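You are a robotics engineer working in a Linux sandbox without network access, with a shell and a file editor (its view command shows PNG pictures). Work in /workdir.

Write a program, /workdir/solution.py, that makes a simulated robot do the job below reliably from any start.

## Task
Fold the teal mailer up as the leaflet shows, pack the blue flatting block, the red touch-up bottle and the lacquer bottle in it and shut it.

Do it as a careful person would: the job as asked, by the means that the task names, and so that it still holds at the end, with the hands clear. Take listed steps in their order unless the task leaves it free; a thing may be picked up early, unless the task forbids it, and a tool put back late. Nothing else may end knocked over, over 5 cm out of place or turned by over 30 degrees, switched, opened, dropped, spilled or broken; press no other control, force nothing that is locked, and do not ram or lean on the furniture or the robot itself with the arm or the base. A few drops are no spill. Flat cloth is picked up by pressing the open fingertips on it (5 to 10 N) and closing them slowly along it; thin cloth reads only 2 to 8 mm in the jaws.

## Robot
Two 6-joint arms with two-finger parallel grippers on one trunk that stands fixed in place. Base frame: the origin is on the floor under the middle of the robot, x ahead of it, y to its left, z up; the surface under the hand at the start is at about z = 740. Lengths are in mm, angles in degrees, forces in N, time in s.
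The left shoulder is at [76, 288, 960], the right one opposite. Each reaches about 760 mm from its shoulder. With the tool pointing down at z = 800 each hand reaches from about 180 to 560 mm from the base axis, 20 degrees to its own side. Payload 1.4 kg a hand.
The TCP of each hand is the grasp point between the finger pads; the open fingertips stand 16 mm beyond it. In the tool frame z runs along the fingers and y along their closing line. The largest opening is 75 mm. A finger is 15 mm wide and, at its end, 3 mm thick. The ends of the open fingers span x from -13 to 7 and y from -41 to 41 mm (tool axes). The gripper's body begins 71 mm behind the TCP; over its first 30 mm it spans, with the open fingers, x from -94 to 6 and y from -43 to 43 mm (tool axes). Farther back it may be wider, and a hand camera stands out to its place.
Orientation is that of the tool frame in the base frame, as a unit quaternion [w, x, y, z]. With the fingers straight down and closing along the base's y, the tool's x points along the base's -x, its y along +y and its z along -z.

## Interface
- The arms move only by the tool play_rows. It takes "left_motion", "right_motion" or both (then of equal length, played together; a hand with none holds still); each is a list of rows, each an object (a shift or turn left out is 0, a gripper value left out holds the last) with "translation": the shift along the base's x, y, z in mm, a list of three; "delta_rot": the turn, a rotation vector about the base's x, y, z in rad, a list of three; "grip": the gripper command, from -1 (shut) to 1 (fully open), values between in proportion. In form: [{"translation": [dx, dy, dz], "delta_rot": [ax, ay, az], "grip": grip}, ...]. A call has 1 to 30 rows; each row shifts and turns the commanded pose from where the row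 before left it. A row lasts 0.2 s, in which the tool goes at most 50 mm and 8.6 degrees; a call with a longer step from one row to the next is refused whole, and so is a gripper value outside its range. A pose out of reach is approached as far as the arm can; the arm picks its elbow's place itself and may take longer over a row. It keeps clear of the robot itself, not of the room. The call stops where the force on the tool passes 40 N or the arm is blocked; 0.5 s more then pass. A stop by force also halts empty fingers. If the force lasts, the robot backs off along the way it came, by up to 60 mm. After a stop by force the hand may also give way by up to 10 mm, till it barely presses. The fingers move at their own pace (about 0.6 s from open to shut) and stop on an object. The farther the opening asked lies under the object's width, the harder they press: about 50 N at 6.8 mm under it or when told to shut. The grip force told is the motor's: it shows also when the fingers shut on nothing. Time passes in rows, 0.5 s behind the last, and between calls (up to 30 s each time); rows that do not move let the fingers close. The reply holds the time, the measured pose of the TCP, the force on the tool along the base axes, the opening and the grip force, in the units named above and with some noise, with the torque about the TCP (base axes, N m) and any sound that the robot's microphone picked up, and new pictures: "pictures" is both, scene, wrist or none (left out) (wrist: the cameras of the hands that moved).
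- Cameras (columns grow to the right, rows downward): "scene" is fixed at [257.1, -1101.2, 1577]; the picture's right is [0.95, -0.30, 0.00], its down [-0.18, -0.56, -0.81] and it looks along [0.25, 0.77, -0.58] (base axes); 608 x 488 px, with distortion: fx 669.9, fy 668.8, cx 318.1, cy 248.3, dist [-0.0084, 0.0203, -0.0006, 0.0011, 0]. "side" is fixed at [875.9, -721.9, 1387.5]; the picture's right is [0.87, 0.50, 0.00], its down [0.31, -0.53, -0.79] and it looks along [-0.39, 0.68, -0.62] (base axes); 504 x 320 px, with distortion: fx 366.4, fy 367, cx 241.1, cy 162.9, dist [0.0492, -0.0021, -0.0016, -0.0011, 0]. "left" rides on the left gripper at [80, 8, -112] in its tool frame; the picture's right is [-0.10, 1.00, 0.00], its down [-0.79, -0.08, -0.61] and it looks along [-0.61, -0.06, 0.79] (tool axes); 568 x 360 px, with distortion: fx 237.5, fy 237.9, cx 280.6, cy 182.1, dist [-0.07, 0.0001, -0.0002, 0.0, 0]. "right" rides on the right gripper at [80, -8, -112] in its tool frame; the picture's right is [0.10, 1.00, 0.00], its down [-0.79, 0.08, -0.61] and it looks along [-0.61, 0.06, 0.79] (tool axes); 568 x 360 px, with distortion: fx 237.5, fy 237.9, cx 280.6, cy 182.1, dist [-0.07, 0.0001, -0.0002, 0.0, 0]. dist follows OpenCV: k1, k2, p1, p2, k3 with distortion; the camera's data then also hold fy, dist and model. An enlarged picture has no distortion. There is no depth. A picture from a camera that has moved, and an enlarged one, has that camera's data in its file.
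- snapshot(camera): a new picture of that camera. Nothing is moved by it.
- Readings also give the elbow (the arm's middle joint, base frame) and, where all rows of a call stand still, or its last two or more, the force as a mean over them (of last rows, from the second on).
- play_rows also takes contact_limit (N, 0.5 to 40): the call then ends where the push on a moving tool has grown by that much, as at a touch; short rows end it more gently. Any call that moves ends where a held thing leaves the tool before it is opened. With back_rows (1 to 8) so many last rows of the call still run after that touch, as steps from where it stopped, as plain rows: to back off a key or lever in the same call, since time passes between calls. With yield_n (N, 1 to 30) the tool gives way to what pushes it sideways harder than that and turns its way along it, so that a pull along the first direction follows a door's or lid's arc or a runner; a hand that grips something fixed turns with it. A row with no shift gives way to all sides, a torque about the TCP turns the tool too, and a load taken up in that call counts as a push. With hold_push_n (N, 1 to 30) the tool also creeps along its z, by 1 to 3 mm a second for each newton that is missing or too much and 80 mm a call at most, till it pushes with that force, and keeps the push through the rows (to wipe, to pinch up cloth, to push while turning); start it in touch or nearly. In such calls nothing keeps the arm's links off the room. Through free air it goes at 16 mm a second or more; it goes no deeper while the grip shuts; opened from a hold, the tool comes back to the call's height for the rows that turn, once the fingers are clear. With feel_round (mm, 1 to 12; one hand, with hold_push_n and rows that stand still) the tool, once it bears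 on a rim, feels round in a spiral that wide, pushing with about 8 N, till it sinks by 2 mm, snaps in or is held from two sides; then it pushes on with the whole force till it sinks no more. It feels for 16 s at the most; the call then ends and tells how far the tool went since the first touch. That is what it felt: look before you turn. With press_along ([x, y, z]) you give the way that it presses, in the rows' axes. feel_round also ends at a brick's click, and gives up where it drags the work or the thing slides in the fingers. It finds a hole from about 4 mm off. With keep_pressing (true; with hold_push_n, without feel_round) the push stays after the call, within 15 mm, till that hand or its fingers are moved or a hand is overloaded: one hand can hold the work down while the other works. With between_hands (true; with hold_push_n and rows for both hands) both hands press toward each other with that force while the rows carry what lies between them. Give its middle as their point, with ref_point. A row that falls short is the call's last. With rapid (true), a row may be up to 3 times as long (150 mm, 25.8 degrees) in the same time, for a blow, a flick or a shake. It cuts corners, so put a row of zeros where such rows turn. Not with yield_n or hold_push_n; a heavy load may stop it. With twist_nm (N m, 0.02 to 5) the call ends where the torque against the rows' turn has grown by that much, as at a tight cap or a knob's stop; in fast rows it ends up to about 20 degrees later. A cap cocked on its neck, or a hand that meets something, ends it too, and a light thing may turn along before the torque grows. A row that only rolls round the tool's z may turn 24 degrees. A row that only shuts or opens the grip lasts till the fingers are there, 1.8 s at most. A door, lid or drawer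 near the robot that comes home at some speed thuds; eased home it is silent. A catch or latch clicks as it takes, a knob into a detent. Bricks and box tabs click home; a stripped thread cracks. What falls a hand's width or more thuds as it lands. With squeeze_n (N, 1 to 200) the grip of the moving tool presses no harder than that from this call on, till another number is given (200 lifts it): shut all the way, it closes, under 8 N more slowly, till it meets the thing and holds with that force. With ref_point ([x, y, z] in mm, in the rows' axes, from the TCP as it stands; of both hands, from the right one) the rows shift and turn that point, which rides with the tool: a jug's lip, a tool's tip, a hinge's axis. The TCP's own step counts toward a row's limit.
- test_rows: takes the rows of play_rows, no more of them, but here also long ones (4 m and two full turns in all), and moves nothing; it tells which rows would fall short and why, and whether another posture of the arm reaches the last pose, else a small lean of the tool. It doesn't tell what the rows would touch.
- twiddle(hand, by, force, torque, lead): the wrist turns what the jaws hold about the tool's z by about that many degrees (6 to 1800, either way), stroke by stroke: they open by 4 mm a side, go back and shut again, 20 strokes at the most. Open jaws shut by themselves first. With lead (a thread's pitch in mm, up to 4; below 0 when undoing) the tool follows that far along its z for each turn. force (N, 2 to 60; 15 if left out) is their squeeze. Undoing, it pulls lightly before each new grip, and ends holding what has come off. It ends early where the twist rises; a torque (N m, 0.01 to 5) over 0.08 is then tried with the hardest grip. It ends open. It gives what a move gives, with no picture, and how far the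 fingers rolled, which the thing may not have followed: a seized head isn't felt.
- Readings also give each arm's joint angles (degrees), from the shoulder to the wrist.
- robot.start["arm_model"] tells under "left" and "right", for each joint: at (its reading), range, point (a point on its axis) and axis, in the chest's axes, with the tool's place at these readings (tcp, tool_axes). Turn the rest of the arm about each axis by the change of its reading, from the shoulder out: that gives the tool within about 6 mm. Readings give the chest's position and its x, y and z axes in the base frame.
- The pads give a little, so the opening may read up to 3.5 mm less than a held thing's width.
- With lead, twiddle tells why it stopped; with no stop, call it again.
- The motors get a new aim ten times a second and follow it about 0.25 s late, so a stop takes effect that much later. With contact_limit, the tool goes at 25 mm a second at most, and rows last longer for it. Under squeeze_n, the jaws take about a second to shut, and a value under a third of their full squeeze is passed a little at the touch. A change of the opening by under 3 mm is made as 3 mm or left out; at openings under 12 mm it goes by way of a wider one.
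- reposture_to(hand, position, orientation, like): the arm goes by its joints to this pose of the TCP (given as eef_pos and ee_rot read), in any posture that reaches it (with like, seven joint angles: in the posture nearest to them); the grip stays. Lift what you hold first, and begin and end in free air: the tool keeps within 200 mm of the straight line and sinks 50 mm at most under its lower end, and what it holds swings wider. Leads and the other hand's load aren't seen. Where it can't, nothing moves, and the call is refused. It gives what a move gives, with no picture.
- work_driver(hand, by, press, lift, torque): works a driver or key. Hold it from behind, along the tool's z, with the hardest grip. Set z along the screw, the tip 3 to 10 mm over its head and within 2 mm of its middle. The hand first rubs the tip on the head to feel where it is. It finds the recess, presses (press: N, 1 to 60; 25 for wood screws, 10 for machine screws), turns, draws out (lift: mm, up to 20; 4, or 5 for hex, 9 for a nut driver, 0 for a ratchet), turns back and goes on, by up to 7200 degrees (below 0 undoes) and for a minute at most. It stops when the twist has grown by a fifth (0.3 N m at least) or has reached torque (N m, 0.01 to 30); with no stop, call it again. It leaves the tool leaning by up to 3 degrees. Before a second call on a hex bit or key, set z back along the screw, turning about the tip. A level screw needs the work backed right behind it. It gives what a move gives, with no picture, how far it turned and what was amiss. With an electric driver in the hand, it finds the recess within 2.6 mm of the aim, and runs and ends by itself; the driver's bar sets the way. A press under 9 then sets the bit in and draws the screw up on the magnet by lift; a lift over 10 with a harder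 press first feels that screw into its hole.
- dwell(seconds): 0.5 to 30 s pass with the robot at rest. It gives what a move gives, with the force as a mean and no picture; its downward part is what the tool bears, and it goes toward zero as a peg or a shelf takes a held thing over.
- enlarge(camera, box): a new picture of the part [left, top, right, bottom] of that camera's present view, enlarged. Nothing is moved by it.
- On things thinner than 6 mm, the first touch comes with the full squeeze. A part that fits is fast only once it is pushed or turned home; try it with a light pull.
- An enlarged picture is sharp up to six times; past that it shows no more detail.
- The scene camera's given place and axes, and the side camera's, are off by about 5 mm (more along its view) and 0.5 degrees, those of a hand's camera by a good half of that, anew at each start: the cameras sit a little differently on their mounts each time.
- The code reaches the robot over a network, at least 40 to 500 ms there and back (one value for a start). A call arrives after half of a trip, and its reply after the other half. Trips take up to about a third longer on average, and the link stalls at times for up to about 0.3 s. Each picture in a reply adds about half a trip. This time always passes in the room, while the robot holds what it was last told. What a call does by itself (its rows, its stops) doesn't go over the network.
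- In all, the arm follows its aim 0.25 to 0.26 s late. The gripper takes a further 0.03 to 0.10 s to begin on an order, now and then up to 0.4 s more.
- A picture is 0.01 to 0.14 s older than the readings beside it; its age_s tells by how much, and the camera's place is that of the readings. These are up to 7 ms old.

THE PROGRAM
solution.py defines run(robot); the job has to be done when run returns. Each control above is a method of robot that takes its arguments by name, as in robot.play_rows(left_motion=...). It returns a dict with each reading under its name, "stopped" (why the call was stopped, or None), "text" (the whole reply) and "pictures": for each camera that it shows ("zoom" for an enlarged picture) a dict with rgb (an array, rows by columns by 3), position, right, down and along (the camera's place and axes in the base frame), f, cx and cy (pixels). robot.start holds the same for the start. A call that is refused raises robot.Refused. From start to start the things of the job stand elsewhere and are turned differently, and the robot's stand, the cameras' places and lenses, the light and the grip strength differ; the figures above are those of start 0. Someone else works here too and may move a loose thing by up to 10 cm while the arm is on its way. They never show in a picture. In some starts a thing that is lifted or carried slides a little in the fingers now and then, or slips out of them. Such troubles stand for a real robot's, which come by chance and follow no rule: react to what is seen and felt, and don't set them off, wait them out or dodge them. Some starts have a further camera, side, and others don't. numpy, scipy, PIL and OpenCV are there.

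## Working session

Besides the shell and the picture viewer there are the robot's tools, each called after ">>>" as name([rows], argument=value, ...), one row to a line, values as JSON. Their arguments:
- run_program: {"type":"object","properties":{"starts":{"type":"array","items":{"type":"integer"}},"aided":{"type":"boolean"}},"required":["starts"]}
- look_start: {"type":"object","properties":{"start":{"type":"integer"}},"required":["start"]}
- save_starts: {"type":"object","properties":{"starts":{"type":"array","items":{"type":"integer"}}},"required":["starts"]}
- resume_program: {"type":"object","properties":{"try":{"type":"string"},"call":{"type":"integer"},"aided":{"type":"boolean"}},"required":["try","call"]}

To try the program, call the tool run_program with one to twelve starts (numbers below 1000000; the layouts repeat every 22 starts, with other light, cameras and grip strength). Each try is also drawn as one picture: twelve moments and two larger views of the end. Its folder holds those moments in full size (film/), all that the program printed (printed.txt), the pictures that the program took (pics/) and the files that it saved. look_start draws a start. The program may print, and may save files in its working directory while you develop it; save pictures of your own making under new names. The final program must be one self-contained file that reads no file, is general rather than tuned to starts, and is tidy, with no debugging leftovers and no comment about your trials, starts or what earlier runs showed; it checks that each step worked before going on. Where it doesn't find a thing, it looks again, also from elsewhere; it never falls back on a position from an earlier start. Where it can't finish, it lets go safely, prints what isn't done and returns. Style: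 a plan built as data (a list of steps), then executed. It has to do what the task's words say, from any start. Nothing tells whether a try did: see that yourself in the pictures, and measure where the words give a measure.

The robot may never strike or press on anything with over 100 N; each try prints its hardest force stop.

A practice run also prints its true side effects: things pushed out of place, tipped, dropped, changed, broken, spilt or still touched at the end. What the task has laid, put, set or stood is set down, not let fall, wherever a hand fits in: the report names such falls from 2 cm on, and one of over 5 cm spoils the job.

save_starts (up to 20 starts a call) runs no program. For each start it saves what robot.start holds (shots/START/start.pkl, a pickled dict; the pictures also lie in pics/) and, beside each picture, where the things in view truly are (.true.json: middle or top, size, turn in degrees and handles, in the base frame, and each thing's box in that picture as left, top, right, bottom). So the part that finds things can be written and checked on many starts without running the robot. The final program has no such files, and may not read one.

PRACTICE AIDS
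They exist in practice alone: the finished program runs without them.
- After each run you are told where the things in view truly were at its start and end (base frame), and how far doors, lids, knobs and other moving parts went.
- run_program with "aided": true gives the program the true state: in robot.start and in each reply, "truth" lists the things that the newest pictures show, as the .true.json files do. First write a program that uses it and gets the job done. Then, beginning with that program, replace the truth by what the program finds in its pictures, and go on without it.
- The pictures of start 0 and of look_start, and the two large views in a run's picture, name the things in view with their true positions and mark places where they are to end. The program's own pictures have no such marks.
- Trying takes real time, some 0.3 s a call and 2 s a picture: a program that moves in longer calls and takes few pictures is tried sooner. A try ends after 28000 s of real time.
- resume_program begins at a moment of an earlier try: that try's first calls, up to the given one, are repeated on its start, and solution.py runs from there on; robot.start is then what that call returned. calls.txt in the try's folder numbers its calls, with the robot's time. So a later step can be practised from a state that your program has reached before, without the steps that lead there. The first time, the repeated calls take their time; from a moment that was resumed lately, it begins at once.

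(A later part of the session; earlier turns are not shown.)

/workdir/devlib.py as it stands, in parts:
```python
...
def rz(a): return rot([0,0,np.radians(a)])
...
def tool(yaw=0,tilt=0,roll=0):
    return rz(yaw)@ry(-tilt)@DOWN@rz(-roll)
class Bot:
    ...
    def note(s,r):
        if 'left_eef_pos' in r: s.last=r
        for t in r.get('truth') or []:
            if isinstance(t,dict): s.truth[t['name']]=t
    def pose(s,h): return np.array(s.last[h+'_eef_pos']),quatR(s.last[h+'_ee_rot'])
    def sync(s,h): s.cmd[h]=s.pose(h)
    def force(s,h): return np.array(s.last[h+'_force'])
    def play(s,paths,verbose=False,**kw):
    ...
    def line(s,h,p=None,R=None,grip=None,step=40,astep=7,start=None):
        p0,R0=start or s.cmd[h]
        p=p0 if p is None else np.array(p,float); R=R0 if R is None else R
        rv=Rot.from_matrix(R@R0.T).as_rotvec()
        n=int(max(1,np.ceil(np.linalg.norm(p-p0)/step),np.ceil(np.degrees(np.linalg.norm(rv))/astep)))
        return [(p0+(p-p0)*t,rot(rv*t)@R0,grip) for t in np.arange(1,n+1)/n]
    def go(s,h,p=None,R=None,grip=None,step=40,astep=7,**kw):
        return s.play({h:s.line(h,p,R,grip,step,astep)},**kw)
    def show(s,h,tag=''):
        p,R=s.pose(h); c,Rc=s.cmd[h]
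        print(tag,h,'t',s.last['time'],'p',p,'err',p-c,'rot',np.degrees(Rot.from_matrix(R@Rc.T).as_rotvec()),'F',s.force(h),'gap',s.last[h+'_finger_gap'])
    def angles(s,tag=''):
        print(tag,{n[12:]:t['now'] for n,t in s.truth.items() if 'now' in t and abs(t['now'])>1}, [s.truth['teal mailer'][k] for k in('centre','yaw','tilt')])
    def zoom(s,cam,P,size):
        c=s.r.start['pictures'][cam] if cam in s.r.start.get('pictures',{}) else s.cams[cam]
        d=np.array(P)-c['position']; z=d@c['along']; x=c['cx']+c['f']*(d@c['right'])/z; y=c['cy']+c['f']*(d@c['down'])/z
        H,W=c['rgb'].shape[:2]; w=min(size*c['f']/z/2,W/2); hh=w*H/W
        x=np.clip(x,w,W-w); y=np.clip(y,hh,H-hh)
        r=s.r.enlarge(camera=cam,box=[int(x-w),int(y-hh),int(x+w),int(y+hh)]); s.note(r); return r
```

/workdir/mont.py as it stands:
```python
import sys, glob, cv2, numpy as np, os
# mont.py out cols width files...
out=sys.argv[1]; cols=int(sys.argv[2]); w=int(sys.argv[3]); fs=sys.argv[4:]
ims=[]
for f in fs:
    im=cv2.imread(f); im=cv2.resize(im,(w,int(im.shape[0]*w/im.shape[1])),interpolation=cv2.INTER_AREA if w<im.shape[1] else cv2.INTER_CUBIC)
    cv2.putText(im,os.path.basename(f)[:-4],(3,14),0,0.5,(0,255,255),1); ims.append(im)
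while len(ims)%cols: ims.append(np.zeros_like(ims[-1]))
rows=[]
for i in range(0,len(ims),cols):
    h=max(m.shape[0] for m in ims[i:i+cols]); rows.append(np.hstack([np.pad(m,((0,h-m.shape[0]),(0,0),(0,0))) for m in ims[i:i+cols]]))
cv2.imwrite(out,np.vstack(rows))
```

View /workdir/tmp/m.png

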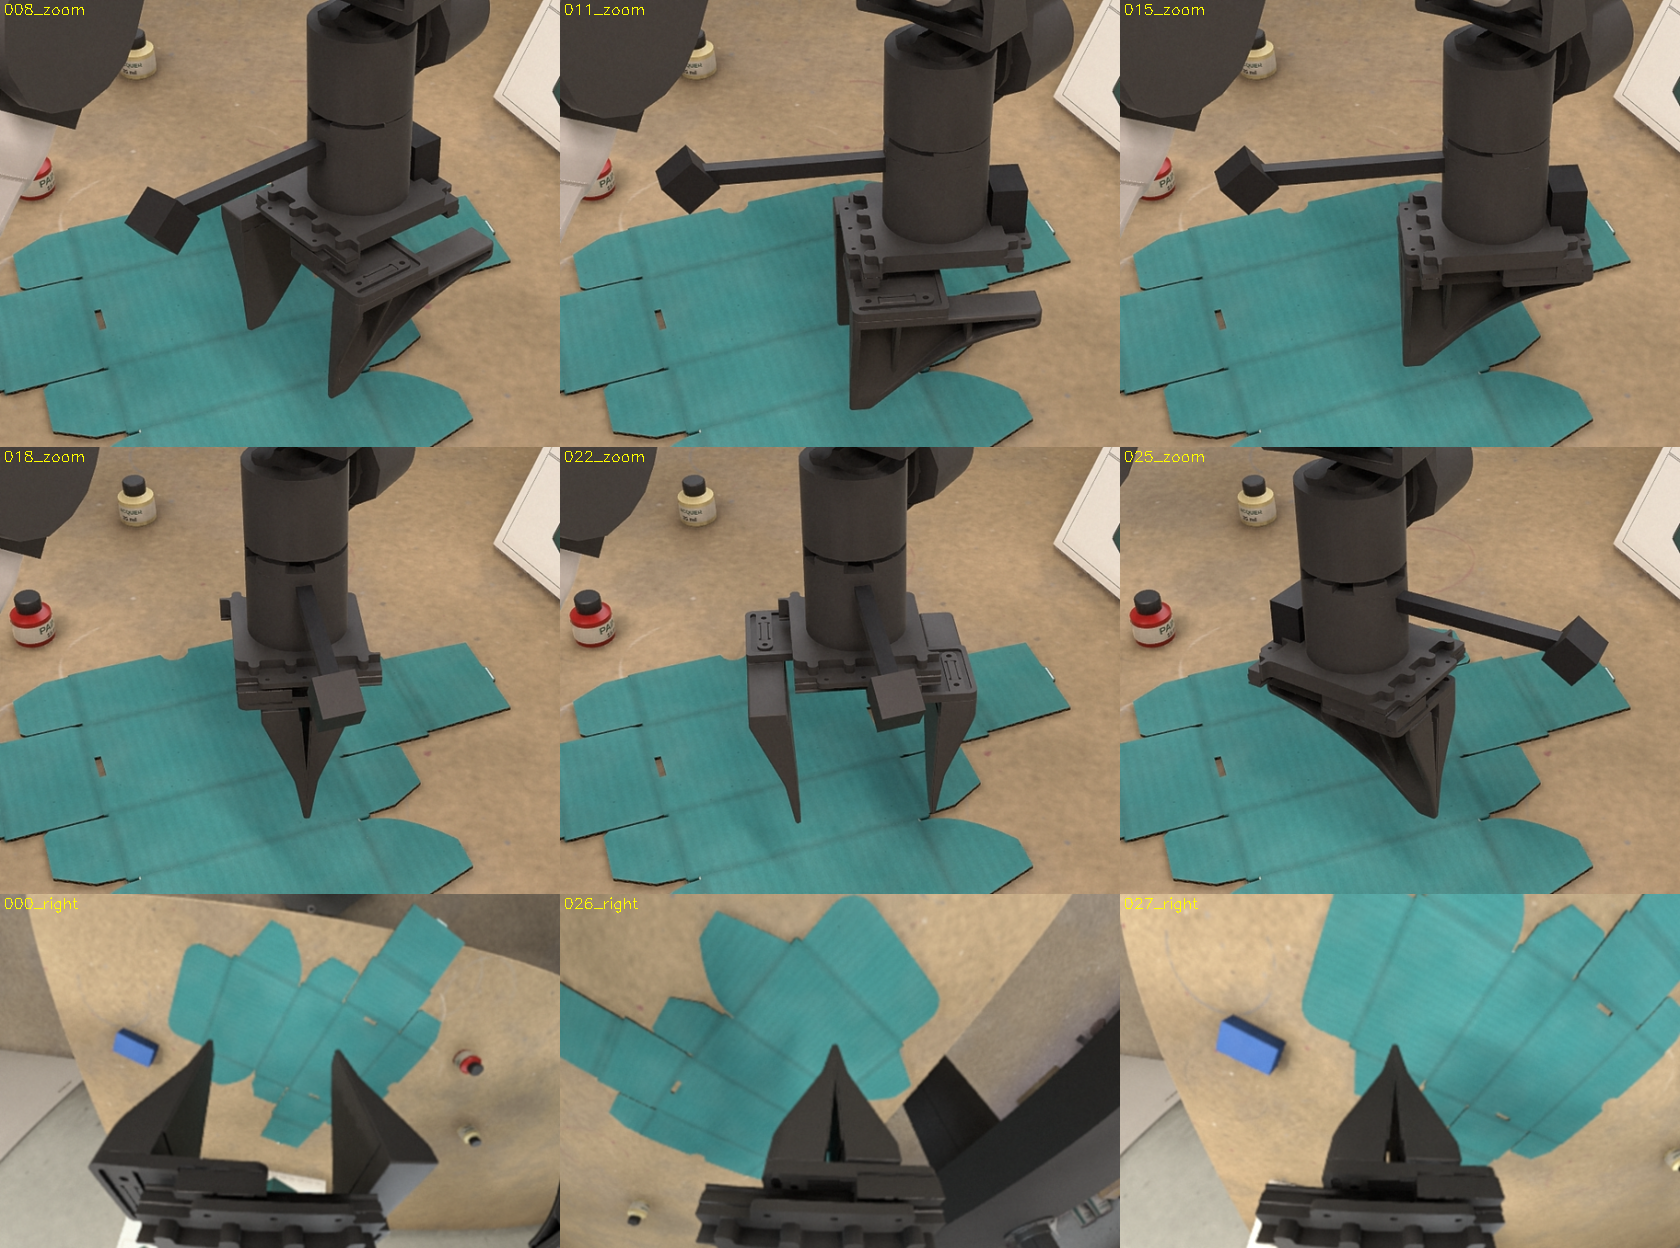

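```bash
cd /workdir; cat >> devlib.py <<'EOF'
def frame(b):
    m=b.truth['teal mailer']; c=np.array(m['centre'],float); c[2]=740; Rm=rz(m['yaw'])
    return (lambda u,v,w=0: c+Rm@np.array([u,v,w],float)), m['yaw']
TIP=np.array([0,0,16.])
def tcp(P,R,off=TIP): return np.array(P,float)-R@off
EOF
cat > e.py <<'EOF'
def run(robot):
    b=Bot(robot); M,yaw=frame(b)
    RL=tool(-45,20); RR=tool(yaw+90,25)
    b.play({'left':b.line('left',tcp(M(-60,30,40),RL),RL,-1),'right':b.line('right',tcp(M(40,-130,60),RR),RR,-1)})
    b.go('left',tcp(M(-60,30,10),RL)); b.show('left')
    r=b.play({'left':[b.cmd['left']]*5},hold_push_n=10,keep_pressing=True); print(r['text'][-400:]); b.show('left'); b.sync('left')
    b.go('right',tcp(M(40,-130,15),RR)); b.show('right')
    r=b.go('right',tcp(M(40,-130,-15),RR),step=3,contact_limit=4); b.show('right')
    z0=b.pose('right')[0]+RR@TIP; print('tip',z0)
    dz=z0[2]-740
    b.cmd['right']=(b.cmd['right'][0],b.cmd['right'][1])
    for v in [-125,-120,-116,-112,-108,-104]:
        b.go('right',tcp(M(40,v,dz),RR),RR); b.show('right',v)
    b.zoom('scene',M(0,-60,30),300); b.angles()
    for a in [5,10,20,30,45,60,75,90,105,120]:
        t=np.radians(a); r_=58
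        b.go('right',tcp(M(40,-49-r_*np.cos(t),dz+r_*np.sin(t)),RR)); b.show('right',a); b.angles()
        if a in (20,60,120): b.zoom('side',M(0,-60,30),300); b.angles()
    b.go('right',tcp(M(40,-130,100),RR)); b.zoom('side',M(0,-60,30),300); b.angles()
    for i in range(3):
        b.note(robot.dwell(seconds=5)); b.angles()
EOF
cat devlib.py e.py > solution.py
```

```text
(no output)
```

>>> run_program(starts=[3], aided=true)

```text
start 3: the program ran to its end; ended at 46 s after 30 calls; force stops 0; side effects: kit box is still touched; picture: runs/004_start3/film.png
truly, at the start (base frame, mm): teal mailer middle [435.0, 15.0, 741.0], turned -77.0 degrees; blue flatting block middle [364.0, -287.0, 750.0], turned -155.0 degrees; teal mailer inside top [438.0, 16.0, 743.0], turned -77.0 degrees; red touch-up bottle middle [362.0, 437.0, 760.0], turned 96.0 degrees; lacquer bottle middle [283.0, 208.0, 760.0], turned 169.0 degrees; teal mailer front wall middle [355.0, -3.0, 741.0], turned to 0.0 degrees (shut 90.0, open 0.0); teal mailer right front ear middle [380.0, -104.0, 741.0], turned to -0.0 degrees (shut 90.0, open 0.0); teal mailer left front ear middle [333.0, 99.0, 741.0], turned to -0.0 degrees (shut 90.0, open 0.0); teal mailer left inner wall middle [392.0, 200.0, 741.0], turned to -0.0 degrees (shut 90.0, open 0.0); teal mailer left wall top middle [400.0, 166.0, 741.0], turned to -0.0 degrees (shut 90.0, open 0.0); teal mailer left outer wall middle [408.0, 131.0, 741.0], turned to -0.0 degrees (shut 90.0, open 0.0); teal mailer right outer wall middle [461.0, -100.0, 741.0], turned to -0.0 degrees (shut 90.0, open 0.0); teal mailer right wall top middle [469.0, -135.0, 741.0], turned to -0.0 degrees (shut 90.0, open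 0.0); teal mailer right inner wall middle [477.0, -169.0, 741.0], turned to -0.0 degrees (shut 90.0, open 0.0); teal mailer left back ear middle [489.0, 134.0, 741.0], turned to 0.0 degrees (shut 90.0, open 0.0); teal mailer back wall middle [514.0, 33.0, 741.0], turned to -0.0 degrees (shut 90.0, open 0.0)
truly, at the end (base frame, mm): teal mailer middle [442.0, 11.0, 741.0], turned -77.0 degrees; blue flatting block middle [364.0, -287.0, 750.0], turned -155.0 degrees; teal mailer inside top [446.0, 11.0, 743.0], turned -77.0 degrees; red touch-up bottle middle [362.0, 437.0, 760.0], turned 96.0 degrees; lacquer bottle middle [283.0, 208.0, 760.0], turned 169.0 degrees; teal mailer left outer wall middle [416.0, 126.0, 741.0], turned to 0.0 degrees (shut 90.0, open 0.0); teal mailer left back ear middle [497.0, 129.0, 742.0], turned to 0.0 degrees (shut 90.0, open 0.0); teal mailer back wall middle [522.0, 28.0, 741.0], turned to 0.0 degrees (shut 90.0, open 0.0); teal mailer left wall top middle [408.0, 161.0, 742.0], turned to -0.0 degrees (shut 90.0, open 0.0); teal mailer left front ear middle [341.0, 94.0, 742.0], turned to 0.0 degrees (shut 90.0, open 0.0); teal mailer front wall middle [363.0, -7.0, 742.0], turned to 0.0 degrees (shut 90.0, open 0.0); teal mailer left inner wall middle [400.0, 195.0, 742.0], turned to -0.0 degrees (shut 90.0, open 0.0); teal mailer left lid wing middle [577.0, 142.0, 742.0], turned to 0.0 degrees (shut 90.0, open 0.0); teal mailer right front ear middle [386.0, -108.0, 742.0], turned to -0.0 degrees (shut 90.0, open 0.0); teal mailer lid middle [599.0, 46.0, 742.0], turned to -0.0 degrees (shut 90.0, open 0.0); teal mailer right back ear middle [543.0, -73.0, 742.0], turned to 0.0 degrees (shut 90.0, open 0.0)
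truly, parts that move: teal mailer front wall turns from 90 (shut) to 0 (open) degrees: 0 at the start, 0 to 0.1 on the way, 0 at the end; teal mailer right front ear turns from 90 (shut) to 0 (open) degrees: -0 at the start, -0 to -0 on the way, -0 at the end; teal mailer left front ear turns from 90 (shut) to 0 (open) degrees: -0 at the start, -0 to -0 on the way, 0 at the end; teal mailer left inner wall turns from 90 (shut) to 0 (open) degrees: -0 at the start, -0 to -0 on the way, -0 at the end; teal mailer left wall top turns from 90 (shut) to 0 (open) degrees: -0 at the start, -0 to -0 on the way, -0 at the end; teal mailer left outer wall turns from 90 (shut) to 0 (open) degrees: -0 at the start, -0 to -0 on the way, 0 at the end; teal mailer right outer wall turns from 90 (shut) to 0 (open) degrees: -0 at the start, -0 to -0 on the way, 0 at the end; teal mailer right wall top turns from 90 (shut) to 0 (open) degrees: -0 at the start, -0 to -0 on the way, 0 at the end
ght t 8.7 p [311.7 -54.4 755.4] err [0. 0. 0.] rot [0. 0. 0.] F [-0.1  0.4  0.8] gap 0.0
tip [318.3 -52.9 740.9]
-125 right t 9.7 p [313.6 -55.8 755.5] err [-2.  -2.2  0.1] rot [-0.1 -0.   0.2] F [-0.2 -0.2 -0.2] gap 0.0
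-120 right t 10.7 p [316.9 -53.7 755.3] err [-3.6 -1.2 -0.1] rot [-0.1 -0.3  0.3] F [-1.   0.1  1.2] gap 0.0
-116 right t 11.7 p [322.5 -51.3 756.5] err [-1.9  0.3  1.1] rot [ 0.1 -0.5  0.2] F [-1.   0.2  0.4] gap 0.0
-112 right t 12.7 p [327.2 -51.  755.3] err [-1.1 -0.3 -0.1] rot [ 0.1 -0.6  0.2] F [-1.6 -1.   0.3] gap 0.0
-108 right t 13.7 p [331.  -49.8 756.2] err [-1.2 -0.   0.8] rot [ 0.  -0.4  0.3] F [ 0.3 -0.2  2.4] gap 0.0
-104 right t 14.7 p [331.7 -49.4 756.6] err [-4.4 -0.5  1.2] rot [-0.2  0.1  0.2] F [-1.6 -0.6  0.9] gap 0.0
 {} [[441.0, 11.0, 741.0], -77.0, 0]
5 right t 16.2 p [331.1 -48.7 757.7] err [-2.3  0.8 -2.8] rot [-0.3 -0.   0.4] F [0.4 0.9 0. ] gap 0.0
 {} [[441.0, 11.0, 741.0], -77.0, 0]
10 right t 17.2 p [330.9 -49.6 762.6] err [-3.1 -0.2 -2.9] rot [-0.3 -0.   0.4] F [-0.2  0.1 -1. ] gap 0.0
 {} [[441.0, 11.0, 741.0], -77.0, 0]
20 right t 18.2 p [333.6 -49.5 771.7] err [-3.  -0.7 -3.5] rot [-0.2 -0.   0.2] F [ 0.8 -0.9 -0.8] gap 0.0
 {} [[441.0, 11.0, 741.0], -77.0, 0]
 {} [[441.0, 11.0, 741.0], -77.0, 0]
30 right t 19.7 p [340.3 -49.3 781.6] err [-0.4 -1.5 -2.8] rot [-0.3 -0.2  0.2] F [ 0.2  0.4 -0.4] gap 0.0
 {} [[441.0, 11.0, 741.0], -77.0, 0]
45 right t 20.7 p [347.5 -46.9 792.7] err [-2.2 -1.2 -3.7] rot [-0.6 -0.2  0.3] F [-1.4 -1.6 -0.1] gap 0.0
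 {} [[441.0, 11.0, 741.0], -77.0, 0]
60 right t 21.7 p [360.  -43.6 804.2] err [-1.4 -0.6 -1.4] rot [-0.2 -0.5  0.1] F [-0.7 -1.1 -0.4] gap 0.0
 {} [[441.0, 11.0, 741.0], -77.0, 0]
 {} [[441.0, 11.0, 741.0], -77.0, 0]
75 right t 23.2 p [374.2 -40.5 812. ] err [-0.8 -0.6  0.6] rot [ 0.1 -0.7  0.2] F [-1.3 -1.4 -0.5] gap 0.0
 {} [[441.0, 11.0, 741.0], -77.0, 0]
90 right t 24.2 p [388.4 -37.3 813.9] err [-1.3 -0.8  0.5] rot [-0.  -0.6  0.2] F [-1.2 -0.4 -0.2] gap 0.0
 {} [[441.0, 11.0, 741.0], -77.0, 0]
105 right t 25.2 p [403.8 -33.9 812.9] err [-0.5 -0.8  1.5] rot [ 0.1 -0.7  0.1] F [-1.9 -0.4  0.7] gap 0.0
 {} [[441.0, 11.0, 741.0], -77.0, 0]
120 right t 26.2 p [415.8 -31.5 806.8] err [-2.1 -1.5  1.2] rot [-0.1 -0.6  0.1] F [-2.2 -0.4 -0.4] gap 0.0
 {} [[441.0, 11.0, 741.0], -77.0, 0]
 {} [[441.0, 11.0, 741.0], -77.0, 0]
 {} [[441.0, 11.0, 741.0], -77.0, 0]
 {} [[442.0, 11.0, 741.0], -77.0, 0]
 {} [[442.0, 11.0, 741.0], -77.0, 0]
 {} [[442.0, 11.0, 741.0], -77.0, 0]
```

```bash
cd /workdir; head -22 runs/004_start3/printed.txt; cat runs/004_start3/calls.txt | head -12; python3 mont.py tmp/m.png 3 500 runs/004_start3/pics/0*_zoom.png
```

```text
 left t 3.3 p [448.3  84.1 765. ] err [ 1.4  0.  -0. ] rot [-0.1 -0.1  0.4] F [-2.3  0.7  0.7] gap 0.0
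.5, -0.2, -0.1]
right_mean force: [0.09, 0.01, -0.16]
right_wrist_torque: [0.02, 0.01, 0.0]
right_finger_gap: 0.0
right_grip_force: 43.9
right_joint angles: [46.7, 17.1, 0.0, 124.7, 17.1, 103.2, 31.6]
right_elbow: [127.0, -228.9, 1212.1]
left joints allow a turn about the tool's z of: [100.0, -140.0]
chest position: [-0.0, 0.1, 960.1]
chest axes: [[1.0, 0.0, 0.0], [0.0, 1.0, 0.0], [0.0, 0.0, 1.0]]
 left t 5.1 p [452.7  79.6 759.2] err [ 5.8 -4.5 -5.8] rot [-0.2 -0.5  0.2] F [-1.   0.5  3.4] gap 0.0
 right t 6.3 p [310.3 -54.8 772.9] err [-0.4 -0.1  3.4] rot [ 0.2  0.4 -0.1] F [-0.5  1.   0.9] gap 0.0
STOP stopped in row 8 (right hand): the force on the tool changed by as much as was asked; the commanded pose now lies on the row's line, as far along as the tool got
 right t 8.7 p [311.7 -54.4 755.4] err [0. 0. 0.] rot [0. 0. 0.] F [-0.1  0.4  0.8] gap 0.0
tip [318.3 -52.9 740.9]
-125 right t 9.7 p [313.6 -55.8 755.5] err [-2.  -2.2  0.1] rot [-0.1 -0.   0.2] F [-0.2 -0.2 -0.2] gap 0.0
-120 right t 10.7 p [316.9 -53.7 755.3] err [-3.6 -1.2 -0.1] rot [-0.1 -0.3  0.3] F [-1.   0.1  1.2] gap 0.0
-116 right t 11.7 p [322.5 -51.3 756.5] err [-1.9  0.3  1.1] rot [ 0.1 -0.5  0.2] F [-1.   0.2  0.4] gap 0.0
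-112 right t 12.7 p [327.2 -51.  755.3] err [-1.1 -0.3 -0.1] rot [ 0.1 -0.6  0.2] F [-1.6 -1.   0.3] gap 0.0
-108 right t 13.7 p [331.  -49.8 756.2] err [-1.2 -0.   0.8] rot [ 0.  -0.4  0.3] F [ 0.3 -0.2  2.4] gap 0.0
-104 right t 14.7 p [331.7 -49.4 756.6] err [-4.4 -0.5  1.2] rot [-0.2  0.1  0.2] F [-1.6 -0.6  0.9] gap 0.0
1 2.3 s play_rows
2 3.3 s play_rows
3 5.1 s play_rows
4 6.3 s play_rows
5 8.7 s play_rows
6 9.7 s play_rows
7 10.7 s play_rows
8 11.7 s play_rows
9 12.7 s play_rows
10 13.7 s play_rows
11 14.7 s play_rows
12 15.0 s enlarge
```

View /workdir/tmp/m.png

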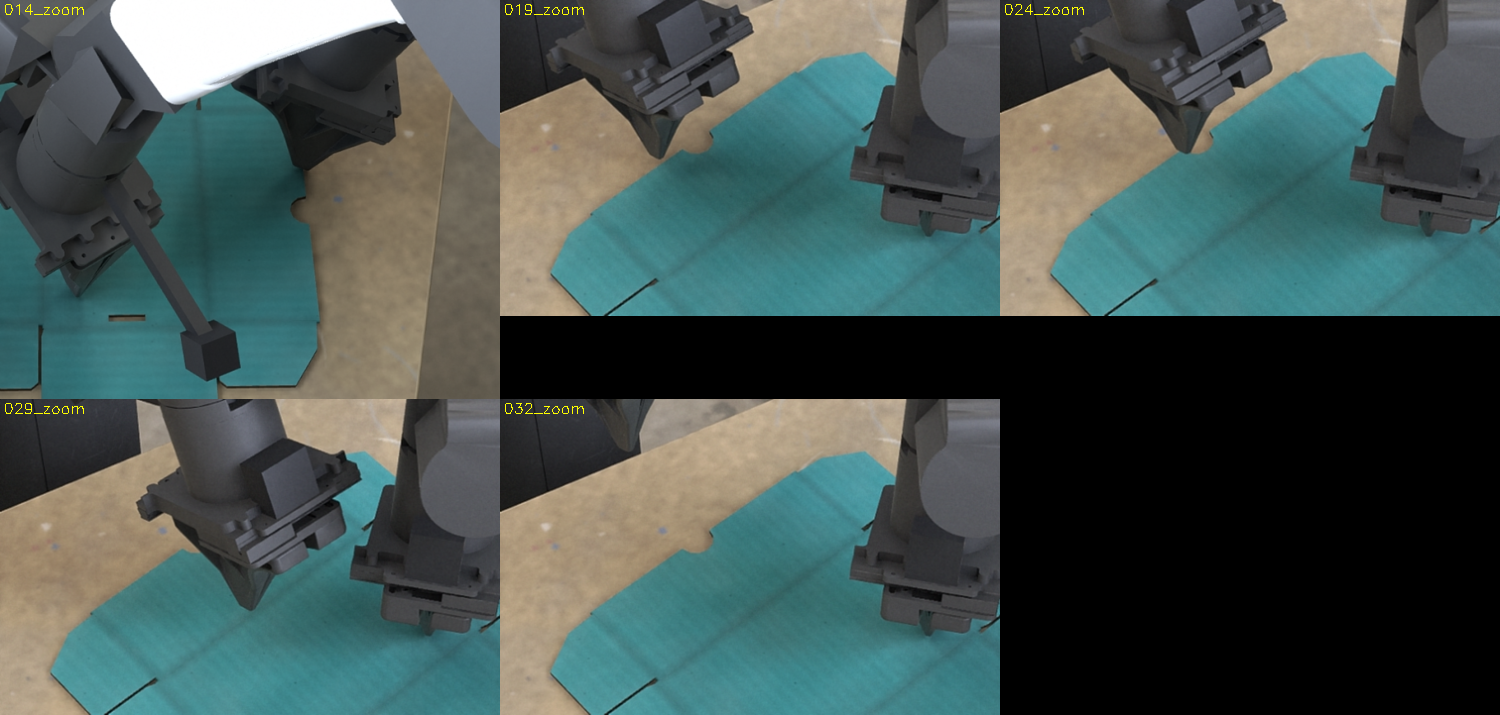

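```bash
cd /workdir; cat >> devlib.py <<'EOF'
import builtins
_log=open('log.txt','w')
def print(*a): builtins.print(*a,file=_log,flush=True)
def hold(b,h,P,R,f=10):
    b.go(h,tcp(P+[0,0,10],R),R)
    r=b.play({h:[b.cmd[h]]*6},hold_push_n=f,keep_pressing=True,press_along=[0,0,-1]); b.show(h,'hold'); b.sync(h)
EOF
cat > e.py <<'EOF'
import os
def run(robot):
    builtins.print(os.getcwd())
    b=Bot(robot); M,yaw=frame(b)
    var=0 if abs(yaw+77)<2 else 1 if abs(yaw+79)<1.5 else 2
    if abs(yaw+79)<0.5: var=1
    RL=tool(-45,20); RR=[tool(yaw+90,25),tool(yaw+90+20,45,-90),tool(yaw+90,30,-90)][var]
    b.play({'left':b.line('left',tcp(M(-60,30,40),RL),RL,-1),'right':b.line('right',tcp(M(40,-135,60),RR),RR,-1)})
    hold(b,'left',M(-60,30,0),RL,15)
    M,yaw=frame(b)
    b.go('right',tcp(M(40,-135,15),RR)); b.show('right')
    r=b.go('right',tcp(M(40,-135,-15),RR),step=3,contact_limit=4); b.show('right')
    z0=b.pose('right')[0]+RR@TIP; print('tip',z0)
    dz=z0[2]-740
    for v in [-125,-120,-116,-112,-108,-104,-100,-96,-92]:
        b.go('right',tcp(M(40,v,dz),RR),RR); b.show('right',v);  b.angles()
        if b.force('right')[0]<-5: break
    b.zoom('scene',M(0,-60,30),300); b.angles()
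    r0=-49-v
    for a in [5,10,20,30,45,60,75,90,105,120]:
        t=np.radians(a); r_=r0
        b.go('right',tcp(M(40,-49-r_*np.cos(t),dz+r_*np.sin(t)),RR)); b.show('right',a); b.angles()
        if a in (20,): b.zoom('side',M(0,-60,30),300); b.angles()
    b.go('right',tcp(M(40,-130,100),RR)); b.zoom('side',M(0,-60,30),300); b.angles()
    for i in range(2):
        b.note(robot.dwell(seconds=2)); b.angles()
EOF
cat devlib.py e.py > solution.py
```

```text
(no output)
```

>>> run_program(starts=[3,14,9], aided=true)

```text
start 3: the program ran to its end; ended at 37 s after 30 calls; force stops 0; side effects: kit box is still touched; picture: runs/005_start3/film.png
truly, at the start (base frame, mm): teal mailer middle [435.0, 15.0, 741.0], turned -77.0 degrees; blue flatting block middle [364.0, -287.0, 750.0], turned -155.0 degrees; teal mailer inside top [438.0, 16.0, 743.0], turned -77.0 degrees; red touch-up bottle middle [362.0, 437.0, 760.0], turned 96.0 degrees; lacquer bottle middle [283.0, 208.0, 760.0], turned 169.0 degrees; teal mailer front wall middle [355.0, -3.0, 741.0], turned to 0.0 degrees (shut 90.0, open 0.0); teal mailer right front ear middle [380.0, -104.0, 741.0], turned to -0.0 degrees (shut 90.0, open 0.0); teal mailer left front ear middle [333.0, 99.0, 741.0], turned to -0.0 degrees (shut 90.0, open 0.0); teal mailer left inner wall middle [392.0, 200.0, 741.0], turned to -0.0 degrees (shut 90.0, open 0.0); teal mailer left wall top middle [400.0, 166.0, 741.0], turned to -0.0 degrees (shut 90.0, open 0.0); teal mailer left outer wall middle [408.0, 131.0, 741.0], turned to -0.0 degrees (shut 90.0, open 0.0); teal mailer right outer wall middle [461.0, -100.0, 741.0], turned to -0.0 degrees (shut 90.0, open 0.0); teal mailer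 right wall top middle [469.0, -135.0, 741.0], turned to -0.0 degrees (shut 90.0, open 0.0); teal mailer right inner wall middle [477.0, -169.0, 741.0], turned to -0.0 degrees (shut 90.0, open 0.0); teal mailer left back ear middle [489.0, 134.0, 741.0], turned to 0.0 degrees (shut 90.0, open 0.0); teal mailer back wall middle [514.0, 33.0, 741.0], turned to -0.0 degrees (shut 90.0, open 0.0)
truly, at the end (base frame, mm): teal mailer middle [436.0, 14.0, 741.0], turned -77.0 degrees; blue flatting block middle [364.0, -287.0, 750.0], turned -155.0 degrees; teal mailer inside top [440.0, 15.0, 743.0], turned -77.0 degrees; red touch-up bottle middle [362.0, 437.0, 760.0], turned 96.0 degrees; lacquer bottle middle [283.0, 208.0, 760.0], turned 169.0 degrees; teal mailer left outer wall middle [410.0, 130.0, 742.0], turned to 0.0 degrees (shut 90.0, open 0.0); teal mailer left back ear middle [491.0, 133.0, 742.0], turned to 0.0 degrees (shut 90.0, open 0.0); teal mailer back wall middle [515.0, 32.0, 741.0], turned to 0.0 degrees (shut 90.0, open 0.0); teal mailer left wall top middle [402.0, 165.0, 742.0], turned to -0.0 degrees (shut 90.0, open 0.0); teal mailer left front ear middle [335.0, 98.0, 742.0], turned to 0.0 degrees (shut 90.0, open 0.0); teal mailer front wall middle [357.0, -3.0, 742.0], turned to -0.0 degrees (shut 90.0, open 0.0); teal mailer left inner wall middle [394.0, 199.0, 742.0], turned to -0.0 degrees (shut 90.0, open 0.0); teal mailer left lid wing middle [571.0, 146.0, 742.0], turned to 0.0 degrees (shut 90.0, open 0.0); teal mailer lid middle [593.0, 50.0, 742.0], turned to -0.0 degrees (shut 90.0, open 0.0); teal mailer right front ear middle [381.0, -104.0, 742.0], turned to -0.0 degrees (shut 90.0, open 0.0); teal mailer right back ear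 middle [537.0, -69.0, 742.0], turned to -0.0 degrees (shut 90.0, open 0.0)
truly, parts that move: teal mailer front wall turns from 90 (shut) to 0 (open) degrees: 0 at the start, 0 to 0 on the way, -0 at the end; teal mailer right front ear turns from 90 (shut) to 0 (open) degrees: -0 at the start, -0 to -0 on the way, -0 at the end; teal mailer left front ear turns from 90 (shut) to 0 (open) degrees: -0 at the start, -0 to -0 on the way, 0 at the end; teal mailer left inner wall turns from 90 (shut) to 0 (open) degrees: -0 at the start, -0 to -0 on the way, -0 at the end; teal mailer left wall top turns from 90 (shut) to 0 (open) degrees: -0 at the start, -0 to -0 on the way, -0 at the end; teal mailer left outer wall turns from 90 (shut) to 0 (open) degrees: -0 at the start, -0 to -0 on the way, 0 at the end; teal mailer right outer wall turns from 90 (shut) to 0 (open) degrees: -0 at the start, -0 to -0 on the way, -0 at the end; teal mailer right wall top turns from 90 (shut) to 0 (open) degrees: -0 at the start, -0 to -0 on the way, -0 at the end
/workdir/runs/005_start3

start 14: the program ran to its end; ended at 29 s after 24 calls; force stops 1, the hardest at 40 N; side effects: kit box is still touched; picture: runs/005_start14/film.png
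truly, at the start (base frame, mm): teal mailer middle [458.0, 70.0, 741.0], turned -79.0 degrees; blue flatting block middle [618.0, -130.0, 750.0], turned 114.0 degrees; teal mailer inside top [462.0, 71.0, 743.0], turned -79.0 degrees; red touch-up bottle middle [536.0, 385.0, 760.0], turned 116.0 degrees; lacquer bottle middle [636.0, 336.0, 760.0], turned 73.0 degrees; teal mailer right front ear middle [399.0, -47.0, 741.0], turned to -0.0 degrees (shut 90.0, open 0.0); teal mailer left front ear middle [360.0, 158.0, 741.0], turned to -0.0 degrees (shut 90.0, open 0.0); teal mailer left inner wall middle [422.0, 256.0, 741.0], turned to -0.0 degrees (shut 90.0, open 0.0); teal mailer front wall middle [378.0, 55.0, 741.0], turned to 0.0 degrees (shut 90.0, open 0.0); teal mailer left wall top middle [429.0, 222.0, 741.0], turned to -0.0 degrees (shut 90.0, open 0.0); teal mailer right outer wall middle [480.0, -46.0, 741.0], turned to -0.0 degrees (shut 90.0, open 0.0); teal mailer right wall top middle [487.0, -81.0, 741.0], turned to -0.0 degrees (shut 90.0, open 0.0); teal mailer right inner wall middle [493.0, -115.0, 741.0], turned to -0.0 degrees (shut 90.0, open 0.0); teal mailer left outer wall middle [435.0, 187.0, 741.0], turned to -0.0 degrees (shut 90.0, open 0.0); teal mailer right back ear middle [556.0, -17.0, 741.0], turned to 0.0 degrees (shut 90.0, open 0.0); teal mailer left back ear middle [517.0, 187.0, 741.0], turned to 0.0 degrees (shut 90.0, open 0.0)
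truly, at the end (base frame, mm): teal mailer middle [459.0, 70.0, 742.0], turned -79.0 degrees; blue flatting block middle [618.0, -130.0, 750.0], turned 114.0 degrees; teal mailer inside top [462.0, 71.0, 743.0], turned -79.0 degrees; red touch-up bottle middle [536.0, 385.0, 760.0], turned 116.0 degrees; lacquer bottle middle [636.0, 336.0, 760.0], turned 73.0 degrees; teal mailer left outer wall middle [437.0, 187.0, 742.0], turned to 0.0 degrees (shut 90.0, open 0.0); teal mailer left back ear middle [518.0, 187.0, 742.0], turned to 0.0 degrees (shut 90.0, open 0.0); teal mailer back wall middle [539.0, 85.0, 742.0], turned to 0.0 degrees (shut 90.0, open 0.0); teal mailer left wall top middle [430.0, 222.0, 742.0], turned to -0.0 degrees (shut 90.0, open 0.0); teal mailer right front ear middle [399.0, -47.0, 742.0], turned to -0.0 degrees (shut 90.0, open 0.0); teal mailer front wall middle [379.0, 55.0, 742.0], turned to 0.0 degrees (shut 90.0, open 0.0); teal mailer left front ear middle [361.0, 157.0, 742.0], turned to 0.0 degrees (shut 90.0, open 0.0); teal mailer left inner wall middle [424.0, 256.0, 742.0], turned to -0.0 degrees (shut 90.0, open 0.0); teal mailer left lid wing middle [598.0, 196.0, 742.0], turned to 0.0 degrees (shut 90.0, open 0.0); teal mailer lid middle [617.0, 100.0, 742.0], turned to -0.0 degrees (shut 90.0, open 0.0); teal mailer right outer wall middle [480.0, -46.0, 742.0], turned to 0.0 degrees (shut 90.0, open 0.0)
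truly, parts that move: teal mailer right front ear turns from 90 (shut) to 0 (open) degrees: -0 at the start, -0 to -0 on the way, -0 at the end; teal mailer left front ear turns from 90 (shut) to 0 (open) degrees: -0 at the start, -0 to -0 on the way, 0 at the end; teal mailer left inner wall turns from 90 (shut) to 0 (open) degrees: -0 at the start, -0 to -0 on the way, -0 at the end; teal mailer front wall turns from 90 (shut) to 0 (open) degrees: 0 at the start, 0 to 0 on the way, 0 at the end; teal mailer left wall top turns from 90 (shut) to 0 (open) degrees: -0 at the start, -0 to -0 on the way, -0 at the end; teal mailer right outer wall turns from 90 (shut) to 0 (open) degrees: -0 at the start, -0 to -0 on the way, 0 at the end; teal mailer right wall top turns from 90 (shut) to 0 (open) degrees: -0 at the start, -0 to -0 on the way, -0 at the end; teal mailer right inner wall turns from 90 (shut) to 0 (open) degrees: -0 at the start, -0 to -0 on the way, -0 at the end
/workdir/runs/005_start14

start 9: the program ran to its end; ended at 25 s after 22 calls; force stops 0; side effects: kit box is still touched; picture: runs/005_start9/film.png
truly, at the start (base frame, mm): teal mailer middle [473.0, -108.0, 741.0], turned -73.0 degrees; blue flatting block middle [366.0, -353.0, 750.0], turned -141.0 degrees; teal mailer inside top [476.0, -107.0, 743.0], turned -73.0 degrees; red touch-up bottle middle [492.0, 197.0, 760.0], turned 111.0 degrees; lacquer bottle middle [525.0, 266.0, 760.0], turned 168.0 degrees; teal mailer front wall middle [395.0, -131.0, 741.0], turned to 0.0 degrees (shut 90.0, open 0.0); teal mailer left front ear middle [366.0, -31.0, 741.0], turned to -0.0 degrees (shut 90.0, open 0.0); teal mailer right front ear middle [426.0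, -230.0, 741.0], turned to -0.0 degrees (shut 90.0, open 0.0); teal mailer left outer wall middle [439.0, 6.0, 741.0], turned to -0.0 degrees (shut 90.0, open 0.0); teal mailer right outer wall middle [506.0, -221.0, 741.0], turned to -0.0 degrees (shut 90.0, open 0.0); teal mailer left wall top middle [428.0, 40.0, 741.0], turned to -0.0 degrees (shut 90.0, open 0.0); teal mailer left inner wall middle [418.0, 74.0, 741.0], turned to -0.0 degrees (shut 90.0, open 0.0); teal mailer right wall top middle [517.0, -256.0, 741.0], turned to -0.0 degrees (shut 90.0, open 0.0); teal mailer back wall middle [551.0, -84.0, 741.0], turned to -0.0 degrees (shut 90.0, open 0.0); teal mailer left back ear middle [519.0, 15.0, 741.0], turned to 0.0 degrees (shut 90.0, open 0.0); teal mailer right inner wall middle [527.0, -289.0, 741.0], turned to -0.0 degrees (shut 90.0, open 0.0)
truly, at the end (base frame, mm): teal mailer middle [473.0, -108.0, 741.0], turned -73.0 degrees; blue flatting block middle [366.0, -353.0, 750.0], turned -141.0 degrees; teal mailer inside top [477.0, -107.0, 743.0], turned -73.0 degrees; red touch-up bottle middle [492.0, 197.0, 760.0], turned 111.0 degrees; lacquer bottle middle [525.0, 266.0, 760.0], turned 168.0 degrees; teal mailer left back ear middle [520.0, 14.0, 742.0], turned to 0.1 degrees (shut 90.0, open 0.0); teal mailer left outer wall middle [439.0, 5.0, 742.0], turned to 0.0 degrees (shut 90.0, open 0.0); teal mailer back wall middle [551.0, -85.0, 741.0], turned to 0.0 degrees (shut 90.0, open 0.0); teal mailer left wall top middle [429.0, 40.0, 742.0], turned to -0.0 degrees (shut 90.0, open 0.0); teal mailer left front ear middle [367.0, -31.0, 742.0], turned to 0.0 degrees (shut 90.0, open 0.0); teal mailer left inner wall middle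 [419.0, 73.0, 742.0], turned to -0.0 degrees (shut 90.0, open 0.0); teal mailer left lid wing middle [599.0, 32.0, 742.0], turned to 0.0 degrees (shut 90.0, open 0.0); teal mailer front wall middle [395.0, -131.0, 742.0], turned to -0.0 degrees (shut 90.0, open 0.0); teal mailer right front ear middle [426.0, -231.0, 742.0], turned to -0.0 degrees (shut 90.0, open 0.0); teal mailer lid middle [628.0, -62.0, 742.0], turned to -0.0 degrees (shut 90.0, open 0.0); teal mailer right back ear middle [579.0, -185.0, 742.0], turned to -0.0 degrees (shut 90.0, open 0.0)
truly, parts that move: teal mailer front wall turns from 90 (shut) to 0 (open) degrees: 0 at the start, 0 to 0 on the way, -0 at the end; teal mailer left front ear turns from 90 (shut) to 0 (open) degrees: -0 at the start, -0 to -0 on the way, 0 at the end; teal mailer right front ear turns from 90 (shut) to 0 (open) degrees: -0 at the start, -0 to -0 on the way, -0 at the end; teal mailer left outer wall turns from 90 (shut) to 0 (open) degrees: -0 at the start, -0 to -0 on the way, 0 at the end; teal mailer right outer wall turns from 90 (shut) to 0 (open) degrees: -0 at the start, -0 to -0 on the way, -0 at the end; teal mailer left wall top turns from 90 (shut) to 0 (open) degrees: -0 at the start, -0 to -0 on the way, -0 at the end; teal mailer left inner wall turns from 90 (shut) to 0 (open) degrees: -0 at the start, -0 to -0 on the way, -0 at the end; teal mailer right wall top turns from 90 (shut) to 0 (open) degrees: -0 at the start, -0 to -0 on the way, -0 at the end
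/workdir/runs/005_start9
```

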